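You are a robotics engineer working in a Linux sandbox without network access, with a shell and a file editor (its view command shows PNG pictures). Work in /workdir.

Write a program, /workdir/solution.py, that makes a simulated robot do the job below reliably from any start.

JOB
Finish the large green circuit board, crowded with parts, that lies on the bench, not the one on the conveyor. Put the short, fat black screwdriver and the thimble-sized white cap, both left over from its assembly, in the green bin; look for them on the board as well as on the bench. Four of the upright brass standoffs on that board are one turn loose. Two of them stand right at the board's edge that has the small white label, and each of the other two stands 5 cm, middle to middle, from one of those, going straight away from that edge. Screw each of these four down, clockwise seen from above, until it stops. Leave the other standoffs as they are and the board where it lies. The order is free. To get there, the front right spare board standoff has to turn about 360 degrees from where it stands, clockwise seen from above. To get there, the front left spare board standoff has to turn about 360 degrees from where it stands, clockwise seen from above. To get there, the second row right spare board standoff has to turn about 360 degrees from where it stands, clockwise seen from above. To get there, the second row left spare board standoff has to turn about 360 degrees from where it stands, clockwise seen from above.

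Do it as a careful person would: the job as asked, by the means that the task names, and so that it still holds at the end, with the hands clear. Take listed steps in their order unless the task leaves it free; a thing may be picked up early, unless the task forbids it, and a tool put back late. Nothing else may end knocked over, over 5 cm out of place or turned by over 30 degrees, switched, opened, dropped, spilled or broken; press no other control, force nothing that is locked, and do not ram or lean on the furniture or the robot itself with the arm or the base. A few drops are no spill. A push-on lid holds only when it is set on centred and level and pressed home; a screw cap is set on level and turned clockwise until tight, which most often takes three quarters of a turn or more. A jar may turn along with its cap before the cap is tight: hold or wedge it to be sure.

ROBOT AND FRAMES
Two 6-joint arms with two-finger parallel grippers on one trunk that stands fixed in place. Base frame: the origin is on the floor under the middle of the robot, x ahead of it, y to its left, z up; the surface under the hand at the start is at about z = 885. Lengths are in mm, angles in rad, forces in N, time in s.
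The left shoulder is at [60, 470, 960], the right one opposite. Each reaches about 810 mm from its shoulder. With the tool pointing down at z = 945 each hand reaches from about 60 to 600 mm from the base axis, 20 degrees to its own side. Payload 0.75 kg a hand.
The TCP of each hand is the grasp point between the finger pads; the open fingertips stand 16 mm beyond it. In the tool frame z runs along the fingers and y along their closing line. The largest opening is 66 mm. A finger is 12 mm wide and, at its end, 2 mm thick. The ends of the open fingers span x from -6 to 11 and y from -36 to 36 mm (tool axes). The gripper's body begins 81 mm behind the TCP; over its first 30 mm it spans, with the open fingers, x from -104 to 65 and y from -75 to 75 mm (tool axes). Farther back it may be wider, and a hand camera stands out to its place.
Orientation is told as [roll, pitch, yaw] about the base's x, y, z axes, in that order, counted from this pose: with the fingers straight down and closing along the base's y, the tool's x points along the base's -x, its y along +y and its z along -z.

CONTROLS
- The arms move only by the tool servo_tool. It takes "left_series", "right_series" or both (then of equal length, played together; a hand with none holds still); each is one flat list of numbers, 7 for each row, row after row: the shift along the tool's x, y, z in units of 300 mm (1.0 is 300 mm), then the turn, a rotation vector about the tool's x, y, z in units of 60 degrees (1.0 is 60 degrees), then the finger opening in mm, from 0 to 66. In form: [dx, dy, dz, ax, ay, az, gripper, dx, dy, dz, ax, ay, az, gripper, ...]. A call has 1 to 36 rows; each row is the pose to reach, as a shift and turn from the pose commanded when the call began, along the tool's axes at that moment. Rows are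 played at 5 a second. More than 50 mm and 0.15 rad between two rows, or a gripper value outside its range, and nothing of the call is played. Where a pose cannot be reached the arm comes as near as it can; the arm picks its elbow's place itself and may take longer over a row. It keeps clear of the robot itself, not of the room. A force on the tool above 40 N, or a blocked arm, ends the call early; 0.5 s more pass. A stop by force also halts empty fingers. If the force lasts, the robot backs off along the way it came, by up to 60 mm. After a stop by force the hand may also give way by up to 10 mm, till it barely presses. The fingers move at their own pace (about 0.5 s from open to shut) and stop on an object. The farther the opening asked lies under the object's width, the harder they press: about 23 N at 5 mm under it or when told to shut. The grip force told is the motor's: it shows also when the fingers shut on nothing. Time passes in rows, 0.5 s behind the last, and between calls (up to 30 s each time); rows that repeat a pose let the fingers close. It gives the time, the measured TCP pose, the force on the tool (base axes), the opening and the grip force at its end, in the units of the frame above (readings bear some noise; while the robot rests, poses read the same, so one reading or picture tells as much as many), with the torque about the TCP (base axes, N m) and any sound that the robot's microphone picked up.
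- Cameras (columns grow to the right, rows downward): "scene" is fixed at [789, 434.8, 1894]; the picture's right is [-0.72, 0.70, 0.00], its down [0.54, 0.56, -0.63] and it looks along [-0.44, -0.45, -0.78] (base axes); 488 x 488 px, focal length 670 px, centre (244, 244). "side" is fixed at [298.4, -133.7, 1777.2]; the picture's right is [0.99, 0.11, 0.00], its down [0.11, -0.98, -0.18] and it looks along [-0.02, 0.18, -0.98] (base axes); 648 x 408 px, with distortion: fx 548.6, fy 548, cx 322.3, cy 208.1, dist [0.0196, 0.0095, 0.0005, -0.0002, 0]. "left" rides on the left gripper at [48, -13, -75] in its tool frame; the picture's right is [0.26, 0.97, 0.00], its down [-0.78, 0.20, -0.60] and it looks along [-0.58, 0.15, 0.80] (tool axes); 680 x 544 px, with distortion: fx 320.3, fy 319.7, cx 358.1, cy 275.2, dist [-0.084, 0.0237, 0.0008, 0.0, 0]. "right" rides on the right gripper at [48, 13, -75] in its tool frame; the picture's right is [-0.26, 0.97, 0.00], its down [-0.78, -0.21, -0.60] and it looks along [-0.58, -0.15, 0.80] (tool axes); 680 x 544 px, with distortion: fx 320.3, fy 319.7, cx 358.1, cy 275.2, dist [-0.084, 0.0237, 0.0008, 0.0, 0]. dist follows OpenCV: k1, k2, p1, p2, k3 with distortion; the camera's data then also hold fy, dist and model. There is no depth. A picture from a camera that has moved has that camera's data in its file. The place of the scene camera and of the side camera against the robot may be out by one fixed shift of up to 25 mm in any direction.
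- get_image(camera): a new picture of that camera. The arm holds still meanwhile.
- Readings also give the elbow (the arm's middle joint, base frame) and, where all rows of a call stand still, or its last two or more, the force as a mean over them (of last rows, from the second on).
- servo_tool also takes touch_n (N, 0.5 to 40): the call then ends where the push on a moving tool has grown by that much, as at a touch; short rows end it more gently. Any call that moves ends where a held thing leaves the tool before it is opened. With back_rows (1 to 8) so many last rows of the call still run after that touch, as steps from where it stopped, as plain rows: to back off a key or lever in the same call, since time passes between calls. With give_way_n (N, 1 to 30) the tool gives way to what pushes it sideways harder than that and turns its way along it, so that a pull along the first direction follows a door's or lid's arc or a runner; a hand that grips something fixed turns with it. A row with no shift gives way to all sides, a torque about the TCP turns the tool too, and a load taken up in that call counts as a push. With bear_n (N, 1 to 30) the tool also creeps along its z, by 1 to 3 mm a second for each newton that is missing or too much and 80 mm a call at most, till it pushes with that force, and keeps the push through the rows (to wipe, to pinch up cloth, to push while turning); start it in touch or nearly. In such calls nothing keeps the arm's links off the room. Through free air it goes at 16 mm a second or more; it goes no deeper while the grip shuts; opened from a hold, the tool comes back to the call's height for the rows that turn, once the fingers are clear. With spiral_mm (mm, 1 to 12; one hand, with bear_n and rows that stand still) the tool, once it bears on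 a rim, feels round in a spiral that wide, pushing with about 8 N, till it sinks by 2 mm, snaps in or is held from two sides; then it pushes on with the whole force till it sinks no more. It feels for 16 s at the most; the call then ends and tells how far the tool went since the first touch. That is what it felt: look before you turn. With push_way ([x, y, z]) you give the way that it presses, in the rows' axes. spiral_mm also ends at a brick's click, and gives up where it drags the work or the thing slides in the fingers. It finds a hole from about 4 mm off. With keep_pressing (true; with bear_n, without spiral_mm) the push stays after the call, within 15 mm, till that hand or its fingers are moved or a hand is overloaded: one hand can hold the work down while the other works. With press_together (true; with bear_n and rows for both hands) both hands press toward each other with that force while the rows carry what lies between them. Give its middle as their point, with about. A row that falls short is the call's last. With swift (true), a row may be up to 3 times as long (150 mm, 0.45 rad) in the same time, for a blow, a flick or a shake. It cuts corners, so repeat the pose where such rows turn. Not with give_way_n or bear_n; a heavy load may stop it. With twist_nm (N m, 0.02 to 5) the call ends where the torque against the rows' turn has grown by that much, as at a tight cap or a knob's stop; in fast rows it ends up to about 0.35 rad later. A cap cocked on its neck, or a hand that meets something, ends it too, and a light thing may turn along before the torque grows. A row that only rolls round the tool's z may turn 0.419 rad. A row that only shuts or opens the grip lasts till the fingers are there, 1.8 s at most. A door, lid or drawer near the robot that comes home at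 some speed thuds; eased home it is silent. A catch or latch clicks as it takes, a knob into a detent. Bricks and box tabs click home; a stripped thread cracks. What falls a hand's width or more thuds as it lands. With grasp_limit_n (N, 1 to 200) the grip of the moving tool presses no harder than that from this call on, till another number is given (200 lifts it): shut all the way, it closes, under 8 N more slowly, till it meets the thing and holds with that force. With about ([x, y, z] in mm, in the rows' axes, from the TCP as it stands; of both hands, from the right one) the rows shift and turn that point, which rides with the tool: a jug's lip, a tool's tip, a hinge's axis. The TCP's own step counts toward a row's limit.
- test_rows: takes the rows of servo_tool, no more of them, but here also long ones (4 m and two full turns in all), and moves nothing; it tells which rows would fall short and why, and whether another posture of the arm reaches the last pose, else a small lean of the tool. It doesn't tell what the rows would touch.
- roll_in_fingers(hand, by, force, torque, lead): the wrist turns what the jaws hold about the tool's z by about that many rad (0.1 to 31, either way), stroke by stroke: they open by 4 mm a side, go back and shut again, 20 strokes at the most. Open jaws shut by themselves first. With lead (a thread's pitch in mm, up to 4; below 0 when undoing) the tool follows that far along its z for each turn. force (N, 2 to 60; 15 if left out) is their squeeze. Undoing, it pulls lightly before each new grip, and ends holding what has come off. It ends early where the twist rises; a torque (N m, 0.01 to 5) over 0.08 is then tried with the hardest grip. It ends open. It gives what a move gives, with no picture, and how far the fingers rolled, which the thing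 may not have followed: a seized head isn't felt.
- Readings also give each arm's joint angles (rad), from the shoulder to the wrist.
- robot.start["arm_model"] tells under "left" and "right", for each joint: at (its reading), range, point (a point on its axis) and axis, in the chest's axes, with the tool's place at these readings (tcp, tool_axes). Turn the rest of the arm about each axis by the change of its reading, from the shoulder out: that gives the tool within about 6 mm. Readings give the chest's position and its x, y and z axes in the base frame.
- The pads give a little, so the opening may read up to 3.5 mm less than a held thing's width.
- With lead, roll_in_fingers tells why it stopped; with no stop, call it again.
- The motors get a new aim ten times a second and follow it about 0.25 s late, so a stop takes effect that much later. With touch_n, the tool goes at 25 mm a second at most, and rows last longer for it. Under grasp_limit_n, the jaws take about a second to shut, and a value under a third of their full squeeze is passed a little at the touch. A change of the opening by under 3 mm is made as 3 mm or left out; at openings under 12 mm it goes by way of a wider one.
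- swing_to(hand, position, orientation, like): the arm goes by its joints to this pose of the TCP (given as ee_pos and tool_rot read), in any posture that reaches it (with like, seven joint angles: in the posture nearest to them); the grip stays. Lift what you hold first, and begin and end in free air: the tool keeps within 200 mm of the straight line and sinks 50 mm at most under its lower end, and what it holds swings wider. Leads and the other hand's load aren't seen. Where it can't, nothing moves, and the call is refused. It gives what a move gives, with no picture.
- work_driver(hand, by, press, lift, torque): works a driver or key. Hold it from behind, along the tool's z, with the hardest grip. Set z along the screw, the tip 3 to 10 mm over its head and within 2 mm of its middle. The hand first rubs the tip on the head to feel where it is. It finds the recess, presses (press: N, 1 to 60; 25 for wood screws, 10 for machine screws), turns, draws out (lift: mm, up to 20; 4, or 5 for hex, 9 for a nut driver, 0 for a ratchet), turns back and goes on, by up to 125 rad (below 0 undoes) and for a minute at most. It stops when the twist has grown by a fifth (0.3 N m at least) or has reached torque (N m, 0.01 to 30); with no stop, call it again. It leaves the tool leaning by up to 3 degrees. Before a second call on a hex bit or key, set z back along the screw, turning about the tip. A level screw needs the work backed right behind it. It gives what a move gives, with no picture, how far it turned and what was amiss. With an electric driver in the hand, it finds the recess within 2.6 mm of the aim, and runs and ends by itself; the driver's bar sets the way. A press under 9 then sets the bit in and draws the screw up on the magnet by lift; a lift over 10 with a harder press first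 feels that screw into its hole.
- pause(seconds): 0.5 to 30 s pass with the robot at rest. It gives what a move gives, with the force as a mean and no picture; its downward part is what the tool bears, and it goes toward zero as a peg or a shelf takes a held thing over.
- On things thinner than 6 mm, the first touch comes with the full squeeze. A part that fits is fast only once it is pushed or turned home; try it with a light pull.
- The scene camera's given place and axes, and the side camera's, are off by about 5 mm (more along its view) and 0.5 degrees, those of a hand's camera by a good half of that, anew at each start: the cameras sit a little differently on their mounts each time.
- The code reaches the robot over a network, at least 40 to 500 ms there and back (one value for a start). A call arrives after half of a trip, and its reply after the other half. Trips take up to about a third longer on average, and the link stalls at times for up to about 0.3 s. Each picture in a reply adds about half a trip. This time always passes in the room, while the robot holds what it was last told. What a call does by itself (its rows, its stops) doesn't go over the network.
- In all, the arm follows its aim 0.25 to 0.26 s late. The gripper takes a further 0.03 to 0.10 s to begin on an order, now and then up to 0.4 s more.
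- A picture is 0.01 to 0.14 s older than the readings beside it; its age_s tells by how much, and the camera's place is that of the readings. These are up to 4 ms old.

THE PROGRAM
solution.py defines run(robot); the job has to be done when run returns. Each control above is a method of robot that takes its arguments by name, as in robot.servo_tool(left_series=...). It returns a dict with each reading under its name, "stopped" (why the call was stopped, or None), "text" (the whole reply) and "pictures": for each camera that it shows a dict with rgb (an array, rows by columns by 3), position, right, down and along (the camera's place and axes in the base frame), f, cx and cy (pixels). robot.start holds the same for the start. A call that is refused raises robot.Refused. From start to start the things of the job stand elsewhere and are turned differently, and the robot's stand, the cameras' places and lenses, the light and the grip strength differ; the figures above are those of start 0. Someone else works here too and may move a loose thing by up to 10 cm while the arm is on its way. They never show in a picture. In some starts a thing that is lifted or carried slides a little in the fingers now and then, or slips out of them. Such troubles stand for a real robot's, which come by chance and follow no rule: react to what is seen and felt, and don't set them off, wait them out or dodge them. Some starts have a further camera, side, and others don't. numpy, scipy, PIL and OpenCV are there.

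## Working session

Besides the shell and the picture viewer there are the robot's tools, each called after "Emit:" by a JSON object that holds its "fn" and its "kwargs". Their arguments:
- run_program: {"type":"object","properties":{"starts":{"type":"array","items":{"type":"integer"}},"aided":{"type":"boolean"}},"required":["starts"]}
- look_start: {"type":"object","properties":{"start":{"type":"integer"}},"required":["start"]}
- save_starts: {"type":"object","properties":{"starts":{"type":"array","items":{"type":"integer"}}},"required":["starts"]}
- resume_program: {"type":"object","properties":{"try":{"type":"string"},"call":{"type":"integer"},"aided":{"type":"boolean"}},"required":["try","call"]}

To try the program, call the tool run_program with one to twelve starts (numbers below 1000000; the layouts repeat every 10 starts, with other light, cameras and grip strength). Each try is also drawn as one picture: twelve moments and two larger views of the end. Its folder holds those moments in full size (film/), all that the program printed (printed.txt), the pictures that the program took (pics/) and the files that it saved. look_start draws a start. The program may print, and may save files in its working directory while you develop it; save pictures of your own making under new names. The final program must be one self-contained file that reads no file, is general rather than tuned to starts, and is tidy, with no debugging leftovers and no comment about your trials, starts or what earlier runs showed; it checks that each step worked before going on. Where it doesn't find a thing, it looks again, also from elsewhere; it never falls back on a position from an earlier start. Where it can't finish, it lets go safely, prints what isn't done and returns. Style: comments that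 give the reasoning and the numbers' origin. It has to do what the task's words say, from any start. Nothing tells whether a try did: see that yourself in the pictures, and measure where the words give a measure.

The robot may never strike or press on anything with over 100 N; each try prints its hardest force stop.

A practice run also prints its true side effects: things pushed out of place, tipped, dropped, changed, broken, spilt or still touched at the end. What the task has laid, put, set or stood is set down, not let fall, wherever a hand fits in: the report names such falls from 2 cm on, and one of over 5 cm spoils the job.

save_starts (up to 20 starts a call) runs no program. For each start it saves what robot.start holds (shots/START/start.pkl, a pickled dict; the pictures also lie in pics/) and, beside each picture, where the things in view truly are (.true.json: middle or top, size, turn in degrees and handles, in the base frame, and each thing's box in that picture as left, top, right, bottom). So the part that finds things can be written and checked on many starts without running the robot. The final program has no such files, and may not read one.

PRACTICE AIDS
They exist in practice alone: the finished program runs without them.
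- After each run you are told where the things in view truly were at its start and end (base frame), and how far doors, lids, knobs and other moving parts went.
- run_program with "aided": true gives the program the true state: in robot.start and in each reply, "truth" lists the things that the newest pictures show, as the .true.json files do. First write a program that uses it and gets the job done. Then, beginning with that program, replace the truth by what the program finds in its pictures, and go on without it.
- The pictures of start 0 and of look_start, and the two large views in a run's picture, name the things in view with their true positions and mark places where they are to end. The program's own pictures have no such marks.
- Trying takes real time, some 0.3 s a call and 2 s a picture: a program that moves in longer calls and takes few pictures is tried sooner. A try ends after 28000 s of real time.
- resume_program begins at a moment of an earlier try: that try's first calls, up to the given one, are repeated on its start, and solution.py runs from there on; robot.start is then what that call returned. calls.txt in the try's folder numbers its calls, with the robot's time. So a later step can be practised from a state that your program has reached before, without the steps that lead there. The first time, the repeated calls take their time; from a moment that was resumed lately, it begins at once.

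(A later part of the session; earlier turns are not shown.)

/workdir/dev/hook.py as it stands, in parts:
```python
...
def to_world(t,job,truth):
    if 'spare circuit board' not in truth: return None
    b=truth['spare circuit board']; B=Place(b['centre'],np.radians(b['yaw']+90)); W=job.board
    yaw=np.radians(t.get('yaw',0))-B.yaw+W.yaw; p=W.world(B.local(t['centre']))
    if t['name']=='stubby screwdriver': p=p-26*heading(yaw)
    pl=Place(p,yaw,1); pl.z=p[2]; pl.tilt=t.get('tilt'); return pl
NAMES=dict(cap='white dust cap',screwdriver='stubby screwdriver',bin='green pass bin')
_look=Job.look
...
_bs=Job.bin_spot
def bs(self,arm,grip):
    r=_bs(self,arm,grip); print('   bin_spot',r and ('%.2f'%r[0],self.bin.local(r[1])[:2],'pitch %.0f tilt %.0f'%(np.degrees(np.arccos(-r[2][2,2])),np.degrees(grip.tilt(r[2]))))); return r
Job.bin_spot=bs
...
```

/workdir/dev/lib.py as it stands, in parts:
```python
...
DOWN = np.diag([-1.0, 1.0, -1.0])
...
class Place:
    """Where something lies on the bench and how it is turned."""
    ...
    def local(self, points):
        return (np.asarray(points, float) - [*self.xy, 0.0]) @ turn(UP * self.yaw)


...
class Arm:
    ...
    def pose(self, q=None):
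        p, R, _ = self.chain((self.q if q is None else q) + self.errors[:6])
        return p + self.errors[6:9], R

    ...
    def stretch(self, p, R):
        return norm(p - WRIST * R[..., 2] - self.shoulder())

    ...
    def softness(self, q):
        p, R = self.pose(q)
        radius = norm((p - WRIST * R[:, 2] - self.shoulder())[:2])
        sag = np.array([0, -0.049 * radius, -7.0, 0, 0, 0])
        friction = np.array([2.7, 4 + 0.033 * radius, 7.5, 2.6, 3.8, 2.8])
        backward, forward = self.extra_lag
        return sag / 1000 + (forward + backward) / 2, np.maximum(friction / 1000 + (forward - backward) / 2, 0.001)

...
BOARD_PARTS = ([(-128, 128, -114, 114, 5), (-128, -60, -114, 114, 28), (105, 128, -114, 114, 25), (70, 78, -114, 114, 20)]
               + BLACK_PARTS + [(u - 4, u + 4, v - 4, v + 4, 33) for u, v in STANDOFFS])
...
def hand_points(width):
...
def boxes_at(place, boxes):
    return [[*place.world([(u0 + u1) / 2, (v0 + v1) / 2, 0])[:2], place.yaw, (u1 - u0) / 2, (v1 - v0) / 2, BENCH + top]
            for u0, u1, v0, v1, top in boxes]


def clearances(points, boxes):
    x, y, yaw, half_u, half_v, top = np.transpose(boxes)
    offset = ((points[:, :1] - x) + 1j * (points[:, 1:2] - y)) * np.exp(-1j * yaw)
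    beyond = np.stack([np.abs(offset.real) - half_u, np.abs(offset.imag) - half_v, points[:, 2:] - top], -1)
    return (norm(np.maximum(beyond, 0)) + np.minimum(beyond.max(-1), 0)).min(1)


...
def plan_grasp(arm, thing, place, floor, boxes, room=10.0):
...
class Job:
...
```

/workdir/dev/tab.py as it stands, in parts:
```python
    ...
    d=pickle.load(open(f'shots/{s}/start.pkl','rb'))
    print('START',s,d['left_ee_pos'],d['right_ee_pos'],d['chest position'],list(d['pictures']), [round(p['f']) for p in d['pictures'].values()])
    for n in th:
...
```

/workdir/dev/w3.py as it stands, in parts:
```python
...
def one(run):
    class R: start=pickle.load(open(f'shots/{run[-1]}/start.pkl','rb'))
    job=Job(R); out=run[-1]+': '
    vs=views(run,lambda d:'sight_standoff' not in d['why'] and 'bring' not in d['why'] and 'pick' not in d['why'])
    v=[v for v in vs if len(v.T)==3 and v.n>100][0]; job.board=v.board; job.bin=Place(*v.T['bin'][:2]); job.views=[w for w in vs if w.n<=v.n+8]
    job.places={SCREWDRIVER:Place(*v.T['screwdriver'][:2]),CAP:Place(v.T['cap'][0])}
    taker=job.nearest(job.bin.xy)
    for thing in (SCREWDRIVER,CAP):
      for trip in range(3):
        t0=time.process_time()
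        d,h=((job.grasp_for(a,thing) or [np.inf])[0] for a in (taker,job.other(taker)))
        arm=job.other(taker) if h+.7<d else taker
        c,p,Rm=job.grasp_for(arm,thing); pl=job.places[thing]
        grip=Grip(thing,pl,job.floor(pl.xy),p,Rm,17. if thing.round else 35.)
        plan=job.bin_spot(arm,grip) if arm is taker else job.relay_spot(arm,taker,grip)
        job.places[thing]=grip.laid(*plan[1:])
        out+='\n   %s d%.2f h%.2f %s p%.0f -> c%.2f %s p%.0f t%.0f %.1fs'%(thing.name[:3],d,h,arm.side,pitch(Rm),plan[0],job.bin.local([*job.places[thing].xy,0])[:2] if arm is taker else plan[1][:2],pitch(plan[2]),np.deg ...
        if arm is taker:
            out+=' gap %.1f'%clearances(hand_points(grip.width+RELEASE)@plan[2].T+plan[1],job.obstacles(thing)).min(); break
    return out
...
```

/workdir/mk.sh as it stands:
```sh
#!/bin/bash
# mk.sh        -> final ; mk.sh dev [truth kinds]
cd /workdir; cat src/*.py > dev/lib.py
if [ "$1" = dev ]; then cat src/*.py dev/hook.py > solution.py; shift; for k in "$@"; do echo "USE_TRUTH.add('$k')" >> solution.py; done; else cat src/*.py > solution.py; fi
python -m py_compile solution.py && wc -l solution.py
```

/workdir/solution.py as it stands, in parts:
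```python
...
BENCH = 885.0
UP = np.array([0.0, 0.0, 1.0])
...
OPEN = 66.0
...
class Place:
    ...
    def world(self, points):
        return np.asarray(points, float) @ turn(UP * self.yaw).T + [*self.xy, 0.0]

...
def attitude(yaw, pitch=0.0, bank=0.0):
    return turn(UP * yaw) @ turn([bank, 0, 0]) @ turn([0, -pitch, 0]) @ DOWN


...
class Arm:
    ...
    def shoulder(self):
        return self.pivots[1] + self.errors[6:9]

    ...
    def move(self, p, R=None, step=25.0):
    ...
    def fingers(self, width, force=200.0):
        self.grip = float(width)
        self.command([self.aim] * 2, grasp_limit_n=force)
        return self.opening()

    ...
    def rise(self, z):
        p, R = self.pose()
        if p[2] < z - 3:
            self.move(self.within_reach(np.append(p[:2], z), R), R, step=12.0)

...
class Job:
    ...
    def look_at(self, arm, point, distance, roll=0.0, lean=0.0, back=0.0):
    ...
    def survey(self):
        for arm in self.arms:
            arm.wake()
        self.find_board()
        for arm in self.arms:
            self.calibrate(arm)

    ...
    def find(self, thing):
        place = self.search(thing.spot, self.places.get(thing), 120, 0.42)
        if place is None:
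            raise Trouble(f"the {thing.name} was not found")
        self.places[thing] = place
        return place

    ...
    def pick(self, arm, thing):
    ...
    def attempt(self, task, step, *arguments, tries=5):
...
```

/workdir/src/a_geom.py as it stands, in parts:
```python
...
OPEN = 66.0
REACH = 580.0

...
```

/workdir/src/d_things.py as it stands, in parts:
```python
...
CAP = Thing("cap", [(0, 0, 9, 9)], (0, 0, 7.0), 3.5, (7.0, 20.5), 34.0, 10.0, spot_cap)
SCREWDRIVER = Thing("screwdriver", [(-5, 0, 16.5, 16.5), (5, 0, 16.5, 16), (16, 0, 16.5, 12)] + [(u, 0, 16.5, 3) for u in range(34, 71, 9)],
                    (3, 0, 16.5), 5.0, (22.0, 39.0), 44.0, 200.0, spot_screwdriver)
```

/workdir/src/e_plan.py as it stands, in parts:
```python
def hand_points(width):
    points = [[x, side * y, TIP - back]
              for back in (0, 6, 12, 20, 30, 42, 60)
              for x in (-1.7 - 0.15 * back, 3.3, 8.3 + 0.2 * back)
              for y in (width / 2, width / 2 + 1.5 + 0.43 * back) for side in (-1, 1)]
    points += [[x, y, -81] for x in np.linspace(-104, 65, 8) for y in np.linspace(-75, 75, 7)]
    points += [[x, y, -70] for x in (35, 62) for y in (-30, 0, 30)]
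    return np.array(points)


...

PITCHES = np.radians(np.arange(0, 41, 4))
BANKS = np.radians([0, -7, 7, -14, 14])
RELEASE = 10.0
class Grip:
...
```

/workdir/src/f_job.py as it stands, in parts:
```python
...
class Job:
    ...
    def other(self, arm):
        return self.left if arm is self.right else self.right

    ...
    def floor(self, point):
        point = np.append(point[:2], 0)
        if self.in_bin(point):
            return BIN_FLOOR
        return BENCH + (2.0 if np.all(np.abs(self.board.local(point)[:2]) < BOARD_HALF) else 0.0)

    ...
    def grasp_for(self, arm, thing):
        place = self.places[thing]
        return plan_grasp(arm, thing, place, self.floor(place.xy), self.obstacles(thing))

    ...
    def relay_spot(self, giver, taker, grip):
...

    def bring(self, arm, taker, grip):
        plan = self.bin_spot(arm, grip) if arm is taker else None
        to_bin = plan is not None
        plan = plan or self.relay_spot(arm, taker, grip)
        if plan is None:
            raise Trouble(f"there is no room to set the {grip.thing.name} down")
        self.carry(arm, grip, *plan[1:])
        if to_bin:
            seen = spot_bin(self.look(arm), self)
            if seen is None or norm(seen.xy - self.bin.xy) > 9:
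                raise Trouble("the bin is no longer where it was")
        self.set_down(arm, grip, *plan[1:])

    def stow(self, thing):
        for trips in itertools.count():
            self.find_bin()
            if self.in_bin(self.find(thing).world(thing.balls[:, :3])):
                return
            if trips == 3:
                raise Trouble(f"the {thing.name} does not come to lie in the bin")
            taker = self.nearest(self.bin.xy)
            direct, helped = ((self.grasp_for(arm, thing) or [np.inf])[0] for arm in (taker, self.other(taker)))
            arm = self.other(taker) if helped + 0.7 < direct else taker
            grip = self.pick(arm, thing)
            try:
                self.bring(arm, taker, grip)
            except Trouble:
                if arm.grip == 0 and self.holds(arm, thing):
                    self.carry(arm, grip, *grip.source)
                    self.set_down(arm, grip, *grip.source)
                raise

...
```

View /workdir/v/a.png

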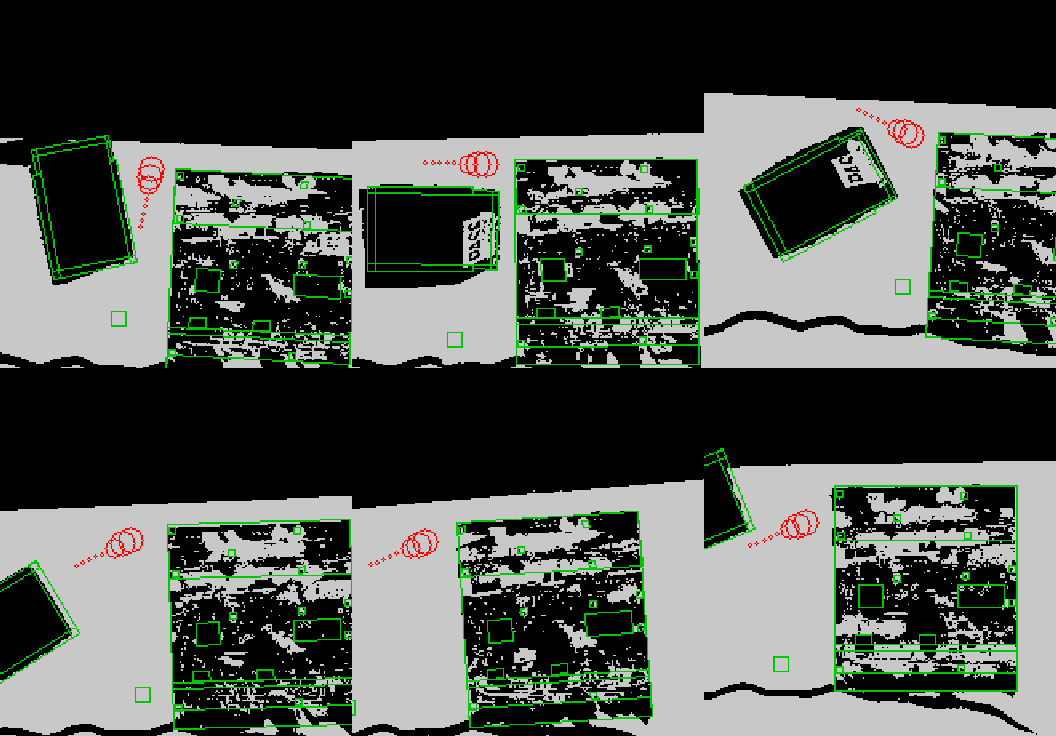

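```bash
cd /workdir && cat > dev/w5.py <<'E'
import sys,time; sys.path.insert(0,'dev')
from data import *; from lib import *
np.set_printoptions(precision=1,suppress=True,linewidth=200)
for run,a,b in (('012_start22',276,287),('012_start20',266,277)):
    class R: start=pickle.load(open(f'shots/{run[-1]}/start.pkl','rb'))
    job=Job(R); L=pickle.load(open(f'runs/{run}/log.pkl','rb')); arm=job.right
    v=[v for v in L['views'] if 'pick' in v['why']][0]; board=Place(*v['board']); dp=v['pose'][0]-arm.pose(v['q'])[0]; dR=v['pose'][1]@arm.pose(v['q'])[1].T
    print(run,'sd',board.local([*v['T']['screwdriver'][0],0]),np.degrees(v['T']['screwdriver'][1]-board.yaw).round())
    for n,side,who,q0,aims,q,lag,F,r in L['cm']:
        if a<=n<=b:
            sag,fr=arm.softness(q); p,Rm=arm.pose(q); p=p+dp; Rm=dR@Rm
            d=aims[-1]-q-sag
            print(n,who[:6],board.local(p)-[0,0,885],'z',Rm[:,2].round(2).tolist(),'defl',1000*d,'F',F,'st %.0f'%arm.stretch(*arm.pose(q)))
    hp=hand_points(44)@Rm.T+p
    n,side,who,q0,aims,q,lag,F,r=[c for c in L['cm'] if c[0]==b-4][0]; p,Rm=arm.pose(q); p=p+dp; Rm=dR@Rm
    hp=hand_points(44); c=clearances(hp@Rm.T+p,boxes_at(board,BOARD_PARTS))
    for i in np.argsort(c)[:6]: print('   ',hp[i],'%.1f'%c[i],board.local(Rm@hp[i]+p)-[0,0,885])
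E
python dev/w5.py; grep -n "^2[78][0-9]" runs/012_start22/calls.txt | head -20 | cut -c1-150
```

```text
012_start22 sd [30.1 -3.5  0. ] -89.0
276 finger [ 26.8 -12.9  75.3] z [0.2, 0.63, -0.75] defl [-2.1 16.8  3.4  0.3 -6.   1.2] F [3.2 4.5 5.2] st 576
277 follow [28.4 -9.4 67.7] z [0.19, 0.64, -0.74] defl [ -2.2  16.2  12.    3.8 -12.1  -1.6] F [-1.7 -0.6  5.6] st 576
278 follow [ 28.2 -10.   42.6] z [0.19, 0.64, -0.74] defl [ 1.9 19.8  8.2  2.6 -7.7  1.5] F [2.8 3.6 6.8] st 569
279 follow [28.1 -9.1 37.8] z [0.19, 0.65, -0.74] defl [ 1.5 25.9  8.6  3.7 -4.4 -2.9] F [2.2 0.8 7.5] st 568
280 follow [28.5 -7.7 36.5] z [0.2, 0.65, -0.73] defl [  0.6  34.7   7.4  -2.5   8.6 -14.1] F [-4.5 -6.6  5.4] st 567
281 follow [28.2 -7.3 36.2] z [0.19, 0.65, -0.74] defl [ -0.6  37.7   0.1  -3.6   5.6 -21.1] F [-14.3 -15.8   4.9] st 568
282 follow [28.  -6.7 36.2] z [0.19, 0.65, -0.73] defl [ -3.6  38.9  22.1 -12.3  -0.6 -17.7] F [ 5.6  7.2 15.2] st 569
283 follow [28.3 -7.4 35.2] z [0.19, 0.65, -0.73] defl [ -4.9  44.   24.2 -14.8   9.  -25.2] F [10.2 13.4 16.5] st 567
284 relax [28.2 -7.4 35.3] z [0.2, 0.65, -0.73] defl [ -2.5   9.4   5.7   2.    6.8 -21.1] F [ 9.5 10.4  4.6] st 567
285 finger [27.3 -7.1 35. ] z [0.19, 0.65, -0.74] defl [-3.   8.   8.5  0.2  1.4  1.6] F [13.4 15.8  5.6] st 568
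286 follow [25.8 -9.6 82.9] z [0.19, 0.63, -0.75] defl [ -3.5 -33.4   2.2   4.2  -7.9  -6.3] F [ 0.5  1.8 -8.5] st 580
287 follow [ -48.1 -200.7   88.6] z [0.02, 0.52, -0.86] defl [ -5.5 -17.5   0.4   5.5   6.2  -2.3] F [10.8 10.5 -1.9] st 449
    [ 16.7  41.6 -25.5] 0.6 [-14.9 -35.5  33.6]
    [  8.3 -23.5  16.5] 5.4 [55.4 -3.5 23.2]
    [  8.3 -22.   16.5] 5.7 [53.9 -3.5 22.9]
    [ 14.3  36.4 -13.5] 6.1 [ -7.9 -26.   27.5]
    [ 8.3 23.5 16.5] 7.4 [ 9.7 -2.2 12.4]
    [ 8.3 22.  16.5] 7.7 [11.1 -2.2 12.7]
012_start20 sd [29.2 -3.5  0. ] -87.0
266 finger [ 25.8 -16.3  79.1] z [0.25, 0.62, -0.75] defl [-1.3 16.3 -0.1 -2.1  1.4  8.4] F [6.1 6.8 5.8] st 578
267 follow [ 28.4 -12.9  66.8] z [0.24, 0.63, -0.74] defl [ -2.7  22.3 -12.2   8.7  -2.   -7.3] F [-19.1 -21.4  -1.7] st 579
268 follow [ 26.7 -11.9  38. ] z [0.22, 0.63, -0.74] defl [ 5.7 16.8 14.  -2.2 -8.6  1.2] F [7.6 6.  7.4] st 574
269 follow [26.1 -9.4 36.7] z [0.23, 0.63, -0.74] defl [  2.1  15.4  26.    2.8 -14.4  -5.3] F [6.6 5.7 7.6] st 574
270 follow [26.2 -8.1 35. ] z [0.24, 0.64, -0.73] defl [ -7.9  19.4  29.3  -2.1  -4.7 -20.7] F [11.  14.8 11. ] st 572
271 follow [26.  -8.9 34.8] z [0.23, 0.64, -0.73] defl [-10.8  24.9  29.9 -10.9   8.6 -30.8] F [10.  18.8 11.2] st 572
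272 follow [25.7 -9.8 34.6] z [0.23, 0.64, -0.73] defl [-12.2  33.2  24.9 -19.7  14.8 -28.7] F [ 9.2 16.5 13.1] st 571
273 follow [ 26.6 -10.8  34.9] z [0.23, 0.63, -0.74] defl [-12.8  35.3   5.  -15.   -0.4 -18.8] F [-19.9 -17.3   5.5] st 573
274 relax [ 26.7 -10.8  34.6] z [0.23, 0.63, -0.74] defl [ -5.3   2.7  12.8   2.   -3.4 -14.1] F [11.4 13.9  3.4] st 573
275 finger [ 26.  -10.6  34.1] z [0.23, 0.63, -0.74] defl [ -6.8   3.1  10.8   3.2  -1.8 -11.2] F [6.3 8.5 2.3] st 573
276 follow [ 25.5 -19.5  82.6] z [0.23, 0.61, -0.76] defl [ -0.9 -35.9   3.8  -2.7  -3.6   5.1] F [ -2.4  -1.8 -10.9] st 580
277 follow [ -75.9 -239.9   97.8] z [-0.53, -0.08, -0.85] defl [ -3.6 -28.3  24.1  -1.   -6.2  -5.4] F [14.2 15.7 -0.6] st 562
    [ 16.7  41.6 -25.5] 0.1 [-15.7 -40.1  33.1]
    [ 14.3  36.4 -13.5] 1.6 [ -8.8 -30.5  27. ]
    [  8.3 -23.5  16.5] 6.1 [53.8 -6.4 23.2]
    [ 8.3 23.5 16.5] 6.7 [ 8.3 -6.5 11.7]
    [  8.3 -22.   16.5] 6.7 [52.4 -6.4 22.8]
    [ 8.3 22.  16.5] 7.1 [ 9.7 -6.5 12.1]
270:270 419.9 s servo_tool
271:271 420.0 s get_image
272:272 423.9 s servo_tool
273:273 429.4 s servo_tool
274:274 430.3 s servo_tool
275:275 430.4 s get_image
276:276 431.8 s servo_tool
277:277 432.8 s servo_tool
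278:278 434.4 s servo_tool
279:279 435.6 s servo_tool
280:280 437.0 s servo_tool
281:281 438.1 s servo_tool
282:282 439.3 s servo_tool
283:283 440.5 s servo_tool
284:284 441.3 s servo_tool
285:285 442.5 s servo_tool
286:286 444.3 s servo_tool
287:287 447.9 s servo_tool
288:288 448.0 s get_image
289:289 450.0 s servo_tool
```

```bash
cd /workdir && python - <<'E'
p='src/e_plan.py'; s=open(p).read()
s=s.replace("for back in (0, 6, 12, 20, 30, 42, 60)","for back in range(0, 61, 5)")
open(p,'w').write(s)
p='src/d_things.py'; s=open(p).read()
s=s.replace("(3, 0, 16.5), 5.0, (22.0, 39.0), 44.0","(21, 0, 16.5), 5.0, (20.0, 39.0), 44.0")
open(p,'w').write(s)
E
./mk.sh dev; python dev/w3.py
cat > dev/exp1.py <<'E'


def run(robot):
    job = Job(robot); rng=np.random.default_rng(int(robot.start['left_ee_pos'][0]*10))
    job.survey(); job.find(CAP); USE_TRUTH.add('cap')
    job.attempt('sd',job.stow,SCREWDRIVER,tries=2)
    arm=job.right; home=job.places[CAP].xy
    def drop(k):
        job.find(CAP); grip=job.pick(arm,CAP); print('   width',grip.width)
        if k<6: spot=np.append(home+rng.uniform(-12,12,2)+[-10,0],BENCH+rng.uniform(35,60))
        elif k==6: spot=job.bin.world([rng.uniform(-40,40),rng.uniform(-20,20),BENCH+65])
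        else: spot=job.board.world([rng.uniform(-70,60),rng.uniform(-100,-70),BENCH+62])
        out=spot-arm.shoulder(); up=np.degrees(np.arccos(-arm.pose()[1][2,2]))
        R=attitude(np.arctan2(out[1],out[0]),np.radians(rng.uniform(50,65) if k<6 else 45))
        arm.rise(BENCH+90); arm.move(spot+40*UP,R); arm.move(spot+20*UP*(k<6)+8*UP,R); arm.fingers(OPEN); arm.rise(BENCH+110)
        job.look_at(arm,spot,230,0.5,back=45)
        t=to_world(TRUE['white dust cap'],job,TRUE); print('drop',k,t.xy,round(t.z-BENCH),t.tilt); job.places[CAP]=t
        job.look_at(arm,t.xy,120,0.8,back=7); job.look_at(arm,t.xy+rng.uniform(-50,50,2),200,-0.5)
    for k in range(9):
        job.attempt('drop',drop,k,tries=1)
    job.find(CAP)
    print(job.undone)
E
cat src/*.py dev/exp1.py dev/hook.py > solution.py
```

```text
1222 solution.py
0: 
   scr d1.93 h0.45 left p16 -> c2.66 [335. -35.] p20 t4 3.1s
   scr d0.78 h0.92 right p4 -> c0.28 [-43.  -0.] p4 t0 0.2s gap 7.1
   cap d0.28 h1.12 right p16 -> c0.23 [52. -0.] p16 t0 11.8s gap 10.1
1: 
   scr d1.88 h0.18 left p0 -> c0.21 [279. -34.] p4 t4 6.3s
   scr d0.04 h0.10 right p0 -> c0.24 [43. -0.] p0 t0 0.0s gap 7.3
   cap d0.35 h0.44 right p20 -> c0.30 [-52.   0.] p16 t4 12.6s gap 10.1
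2: 
   scr d1.76 h0.36 left p12 -> c2.98 [304. -78.] p24 t12 1.5s
   scr d0.85 h1.20 right p7 -> c0.24 [-9.  0.] p0 t0 0.2s gap 7.3
   cap d0.35 hinf right p20 -> c0.42 [-53.   0.] p0 t20 12.3s gap 10.6
3: 
   scr d0.80 h0.41 right p28 -> c0.52 [-41.   0.] p8 t20 0.1s gap 10.0
   cap d0.07 hinf right p0 -> c0.12 [28. 24.] p0 t0 9.6s gap 9.7
4: 
   scr dinf h0.26 left p0 -> c0.35 [328. -32.] p12 t12 3.9s
   scr d0.02 h0.22 right p0 -> c0.24 [-9. -0.] p0 t0 0.0s gap 7.3
   cap d0.59 h0.45 right p32 -> c0.83 [-51.  -0.] p12 t20 8.5s gap 4.5
5: 
   scr dinf h0.16 left p0 -> c1.50 [257.  13.] p0 t0 9.8s
   scr d0.21 h0.22 right p0 -> c0.24 [-43.   0.] p0 t0 0.0s gap 7.3
   cap d0.50 h0.39 right p28 -> c0.44 [52. -0.] p16 t12 9.9s gap 10.1
6: 
   scr d1.01 h0.16 left p0 -> c0.56 [266. -91.] p20 t20 3.8s
   scr d0.03 h0.35 right p0 -> c0.24 [-43.  -0.] p0 t0 0.0s gap 7.3
   cap d0.19 h0.68 right p8 -> c0.12 [52. -0.] p8 t0 10.4s gap 11.4
7: 
   scr d1.87 h0.33 left p8 -> c0.50 [316. -78.] p24 t16 4.0s
   scr d0.02 h0.43 right p0 -> c0.24 [43.  0.] p0 t0 0.0s gap 7.3
   cap d0.42 h1.12 right p24 -> c0.37 [-52.  -0.] p16 t8 12.0s gap 10.1
8: 
   scr d0.88 h0.59 right p32 -> c0.57 [7. 0.] p12 t20 0.1s gap 9.7
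   cap d0.00 hinf right p0 -> c0.12 [52. -0.] p0 t0 9.6s gap 9.7
9: 
   scr d0.66 h0.34 right p24 -> c0.47 [ 7. -0.] p4 t20 0.1s gap 10.4
   cap d0.01 h1.15 right p0 -> c0.12 [52.  0.] p0 t0 9.9s gap 9.7
```

```bash
cd /workdir && cat > dev/w6.py <<'E'
import sys,time; sys.path.insert(0,'dev')
from data import *; from lib import *
import lib
np.set_printoptions(precision=0,suppress=True,linewidth=200)
if len(sys.argv)>1: lib.REACH=float(sys.argv[1])
for run in ('012_start20','012_start22','011_start7'):
    class R: start=pickle.load(open(f'shots/{run[-1]}/start.pkl','rb'))
    job=Job(R); L=pickle.load(open(f'runs/{run}/log.pkl','rb')); arm=job.right
    v=[v for v in L['views'] if 'pick' in v['why']][0]; board=Place(*v['board']); arm.errors[6:9]=v['pose'][0]-arm.pose(v['q'])[0]
    place=Place(*v['T']['screwdriver'][:2]); boxes=boxes_at(board,BOARD_PARTS); print(run,arm.errors[6:9])
    for u,op in ((-8,44),(3,44),(21,44),(21,36),(25,36),(35,16),(45,16)):
        SCREWDRIVER.hold[0]=u; SCREWDRIVER.opening=op
        pl=plan_grasp(arm,SCREWDRIVER,place,BENCH+2,boxes)
        if not pl: print(u,op,None); continue
        c,p,Rm=pl; hp=hand_points(op); cl=clearances(hp@Rm.T+p,boxes); i=cl.argmin()
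        print(' ',u,op,'c%.2f'%c,'ang',np.degrees(Rotation.from_matrix(Rm@DOWN).as_euler('ZXY')),'st %.0f'%arm.stretch(p,Rm),'gap %.1f'%cl[i],hp[i],board.local(Rm@hp[i]+p)-[0,0,885])
print(arm.limits, arm.pivots)
E
python dev/w6.py
```

```text
012_start20 [-0.  8. -0.]
-8 44 None
  3 44 c2.02 ang [ 89. -14. -40.] st 569 gap -2.2 [ 15.  39. -18.] [-10. -37.  24.]
  21 44 c1.72 ang [ 89.  -7. -40.] st 569 gap -1.0 [ 15.  22. -18.] [  8. -54.  31.]
  21 36 c1.69 ang [ 89.  -7. -40.] st 569 gap -0.5 [ 15.  18. -18.] [ 12. -54.  31.]
  25 36 c1.71 ang [ 89.  -7. -40.] st 566 gap -1.7 [ 14.  32. -14.] [ -2. -55.  27.]
35 16 None
45 16 None
012_start22 [-5. -5. -2.]
-8 44 None
  3 44 c2.05 ang [ 91. -14. -40.] st 570 gap -2.5 [ 15.  39. -18.] [-10. -36.  24.]
  21 44 c1.72 ang [ 91.  -7. -40.] st 571 gap -0.4 [ 15.  22. -18.] [  7. -53.  31.]
  21 36 c1.71 ang [ 91.  -7. -40.] st 571 gap -0.3 [ 15.  18. -18.] [ 11. -53.  31.]
  25 36 c1.68 ang [ 91.  -7. -40.] st 568 gap -0.6 [ 14.  32. -14.] [ -3. -54.  27.]
35 16 None
45 16 None
011_start7 [-1.  5. -5.]
-8 44 None
  3 44 c2.09 ang [ 95. -14. -40.] st 573 gap -2.3 [ 15.  39. -18.] [-10. -36.  24.]
  21 44 c1.84 ang [ 95. -14. -40.] st 561 gap -0.9 [ 16.  22. -24.] [  6. -57.  31.]
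  21 36 c1.80 ang [ 95. -14. -36.] st 569 gap 1.1 [ 15.  18. -18.] [ 10. -52.  31.]
  25 36 c1.77 ang [ 95.  -7. -40.] st 573 gap -0.7 [ 14.  32. -14.] [ -2. -54.  27.]
35 16 None
45 16 None
[[-3.  3.]
 [-2.  1.]
 [ 0.  3.]
 [-3.  3.]
 [-2.  2.]
 [-3.  3.]] [[  60. -470.  912.]
 [  60. -470.  960.]
 [ 133. -343. 1228.]
 [ 228. -176. 1286.]
 [ 275.  -93. 1314.]
 [ 274.  -94. 1210.]]
```

```bash
cd /workdir && python - <<'E'
import sys; sys.path.insert(0,'dev')
from data import *; from lib import *
class R: start=pickle.load(open('shots/0/start.pkl','rb'))
a=Arm(R,'right'); print(a.limits.round(2).tolist())
for e in (0.9,0.8,0.7,0.6,0.5,0.4,0.3,0.2,0.1):
    q=a.q0.copy(); q[2]=e; print(e,round(a.stretch(*a.pose(q)),1),end='; ')
E
grep -l "test_rows" dev/*.py runs/*/solution.py; grep -h -i "short\|reach" runs/00[2-4]*/printed.txt | head -10 | cut -c1-300
```

```text
[[-3.05, 3.05], [-1.82, 1.22], [0.03, 3.11], [-3.05, 3.05], [-1.83, 2.2], [-3.05, 3.05]]
0.9 568.8; 0.8 578.6; 0.7 586.8; 0.6 593.6; 0.5 599.0; 0.4 602.8; 0.3 605.1; 0.2 605.9; 0.1 605.2; 
```

```bash
cd /workdir && sed -i 's/for u,op in .*:$/for u,op in ((3,44),(8,44),(13,42),(21,44),(21,38)):/' dev/w6.py && python dev/w6.py 600 | grep -v "^ *\[" 
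```

```text
012_start20 [-0.  8. -0.]
  3 44 c1.63 ang [ 89.  -7. -40.] st 582 gap -1.3 [ 15.  39. -18.] [ -9. -37.  29.]
  8 44 c1.36 ang [ 89.   0. -40.] st 592 gap 2.1 [ 15.  39. -18.] [ -7. -42.  34.]
  13 42 c1.18 ang [ 89.   0. -40.] st 588 gap 4.6 [ 14.  35. -14.] [ -4. -43.  31.]
  21 44 c1.24 ang [ 89.   0. -40.] st 582 gap 1.8 [ 15.  22. -18.] [ 10. -54.  34.]
  21 38 c1.24 ang [ 89.   0. -40.] st 582 gap 1.8 [ 15.  19. -18.] [ 13. -54.  34.]
012_start22 [-5. -5. -2.]
  3 44 c1.67 ang [ 91.  -7. -40.] st 584 gap -1.5 [ 15.  39. -18.] [-10. -36.  29.]
  8 44 c1.45 ang [ 91.   0. -40.] st 594 gap 0.9 [ 15.  39. -18.] [ -8. -41.  34.]
  13 42 c1.26 ang [ 91.   0. -40.] st 590 gap 3.6 [ 14.  35. -14.] [ -5. -42.  31.]
  21 44 c1.25 ang [ 91.   0. -36.] st 595 gap 3.8 [ 15.  22. -18.] [  9. -52.  36.]
  21 38 c1.25 ang [ 91.   0. -36.] st 595 gap 3.8 [ 15.  36. -18.] [ -5. -52.  36.]
011_start7 [-1.  5. -5.]
  3 44 c1.72 ang [ 95.  -7. -40.] st 588 gap -1.3 [ 15.  39. -18.] [ -9. -36.  29.]
  8 44 c1.56 ang [ 95.  -7. -40.] st 584 gap 0.9 [ 15.  39. -18.] [ -9. -41.  29.]
  13 42 c1.49 ang [ 95.  -7. -40.] st 581 gap 1.3 [  3.  35. -14.] [ -7. -33.  33.]
  21 44 c1.36 ang [ 95.   0. -40.] st 590 gap 1.8 [ 15.  22. -18.] [ 10. -53.  34.]
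  21 38 c1.36 ang [ 95.   0. -40.] st 590 gap 1.8 [ 15.  36. -18.] [ -4. -54.  34.]
```

```bash
cd /workdir && python - <<'E'
p='src/a_geom.py'; s=open(p).read()
s=s.replace("REACH = 580.0","REACH = 600.0"); open(p,'w').write(s)
p='src/e_plan.py'; s=open(p).read()
s=s.replace("np.arange(0, 41, 4)","np.arange(0, 43, 3)").replace("[0, -7, 7, -14, 14]","[0, -4, 4, -9, 9, -14, 14]"); open(p,'w').write(s)
p='src/d_things.py'; s=open(p).read()
s=s.replace("(21, 0, 16.5), 5.0","(19, 0, 16.5), 5.0"); open(p,'w').write(s)
p='src/f_job.py'; s=open(p).read()
s=s.replace('''            direct, helped = ((self.grasp_for(arm, thing) or [np.inf])[0] for arm in (taker, self.other(taker)))
            arm = self.other(taker) if helped + 0.7 < direct else taker
''','''            arm = self.picker(taker, thing)
''')
s=s.replace('''    def bring(self, arm, taker, grip):''','''    def picker(self, taker, thing):
        giver, place = self.other(taker), self.places[thing]
        direct, helped = self.grasp_for(taker, thing), self.grasp_for(giver, thing)
        if direct and helped and helped[0] + 0.3 < direct[0]:
            grip = Grip(thing, place, self.floor(place.xy), *helped[1:], thing.opening - RELEASE)
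            relay = self.relay_spot(giver, taker, grip)
            if relay and helped[0] + relay[0] + 0.3 < direct[0]:
                return giver
        return taker if direct else giver

    def bring(self, arm, taker, grip):''')
open(p,'w').write(s)
p='dev/w3.py'; s=open(p).read()
s=s.replace("arm=job.other(taker) if h+.7<d else taker","arm=job.picker(taker,thing)"); open(p,'w').write(s)
p='dev/hook.py'; s=open(p).read()
s=s.replace("r=_bs(self,arm,grip); print('   bin_spot',","r=_bs(self,arm,grip); print('   bin_spot w%.0f'%grip.width,"); open(p,'w').write(s)
E
./mk.sh dev; python dev/w3.py; cat src/*.py dev/exp1.py dev/hook.py > solution.py
```

```text
1231 solution.py
0: 
   scr d1.38 h0.28 right p42 -> c0.73 [ 7. -0.] p21 t21 6.7s gap 8.4
   cap d0.21 h0.85 right p12 -> c0.24 [52. -0.] p3 t9 14.5s gap 10.8
1: 
   scr d1.29 h0.17 left p0 -> c0.02 [268. -45.] p0 t0 20.6s
   scr d0.01 h0.02 right p0 -> c0.24 [-43.   0.] p0 t0 0.1s gap 7.3
   cap d0.25 h0.30 right p12 -> c0.17 [52. -0.] p12 t0 13.9s gap 10.7
2: 
   scr d1.30 h0.21 right p39 -> c0.68 [7. 0.] p18 t21 3.3s gap 9.0
   cap d0.22 hinf right p12 -> c0.24 [52. -0.] p3 t9 14.0s gap 10.8
3: 
   scr d0.72 h0.27 right p21 -> c0.44 [-41.  -0.] p0 t21 8.0s gap 10.6
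   cap d0.00 h1.05 right p0 -> c0.12 [28. 24.] p0 t0 11.3s gap 9.7
4: 
   scr dinf h0.26 left p0 -> c0.18 [329. -20.] p3 t3 6.4s
   scr d0.00 h0.09 right p0 -> c0.24 [-9.  0.] p0 t0 0.1s gap 7.3
   cap d0.47 h0.37 right p27 -> c0.65 [-51.   0.] p6 t21 13.1s gap 7.3
5: 
   scr d2.12 h0.16 left p0 -> c1.33 [ 255. -160.] p25 t20 48.8s
   scr d0.01 h0.80 right p0 -> c0.24 [-9. -0.] p0 t0 0.1s gap 7.3
   cap d0.42 h0.21 right p24 -> c0.52 [-53.   0.] p3 t21 15.5s gap 9.4
6: 
   scr d0.76 h0.18 right p30 -> c0.55 [ 7. -0.] p12 t18 7.8s gap 9.3
   cap d0.08 h0.58 right p3 -> c0.09 [52. -0.] p3 t0 13.0s gap 10.7
7: 
   scr d1.38 h0.21 left p0 -> c0.47 [316. -78.] p15 t15 13.6s
   scr d0.02 h0.31 right p0 -> c0.24 [43.  0.] p0 t0 0.1s gap 7.3
   cap d0.31 h0.88 right p18 -> c0.26 [-52.  -0.] p18 t0 16.4s gap 9.9
8: 
   scr d0.79 h0.46 right p24 -> c0.48 [-41.  -0.] p3 t21 4.7s gap 10.3
   cap d0.00 hinf right p0 -> c0.12 [52. -0.] p0 t0 11.8s gap 9.7
9: 
   scr d0.53 h0.24 right p15 -> c0.37 [8. 0.] p3 t12 0.2s gap 9.2
   cap d0.01 h1.04 right p0 -> c0.12 [52.  0.] p0 t0 12.6s gap 9.7
```

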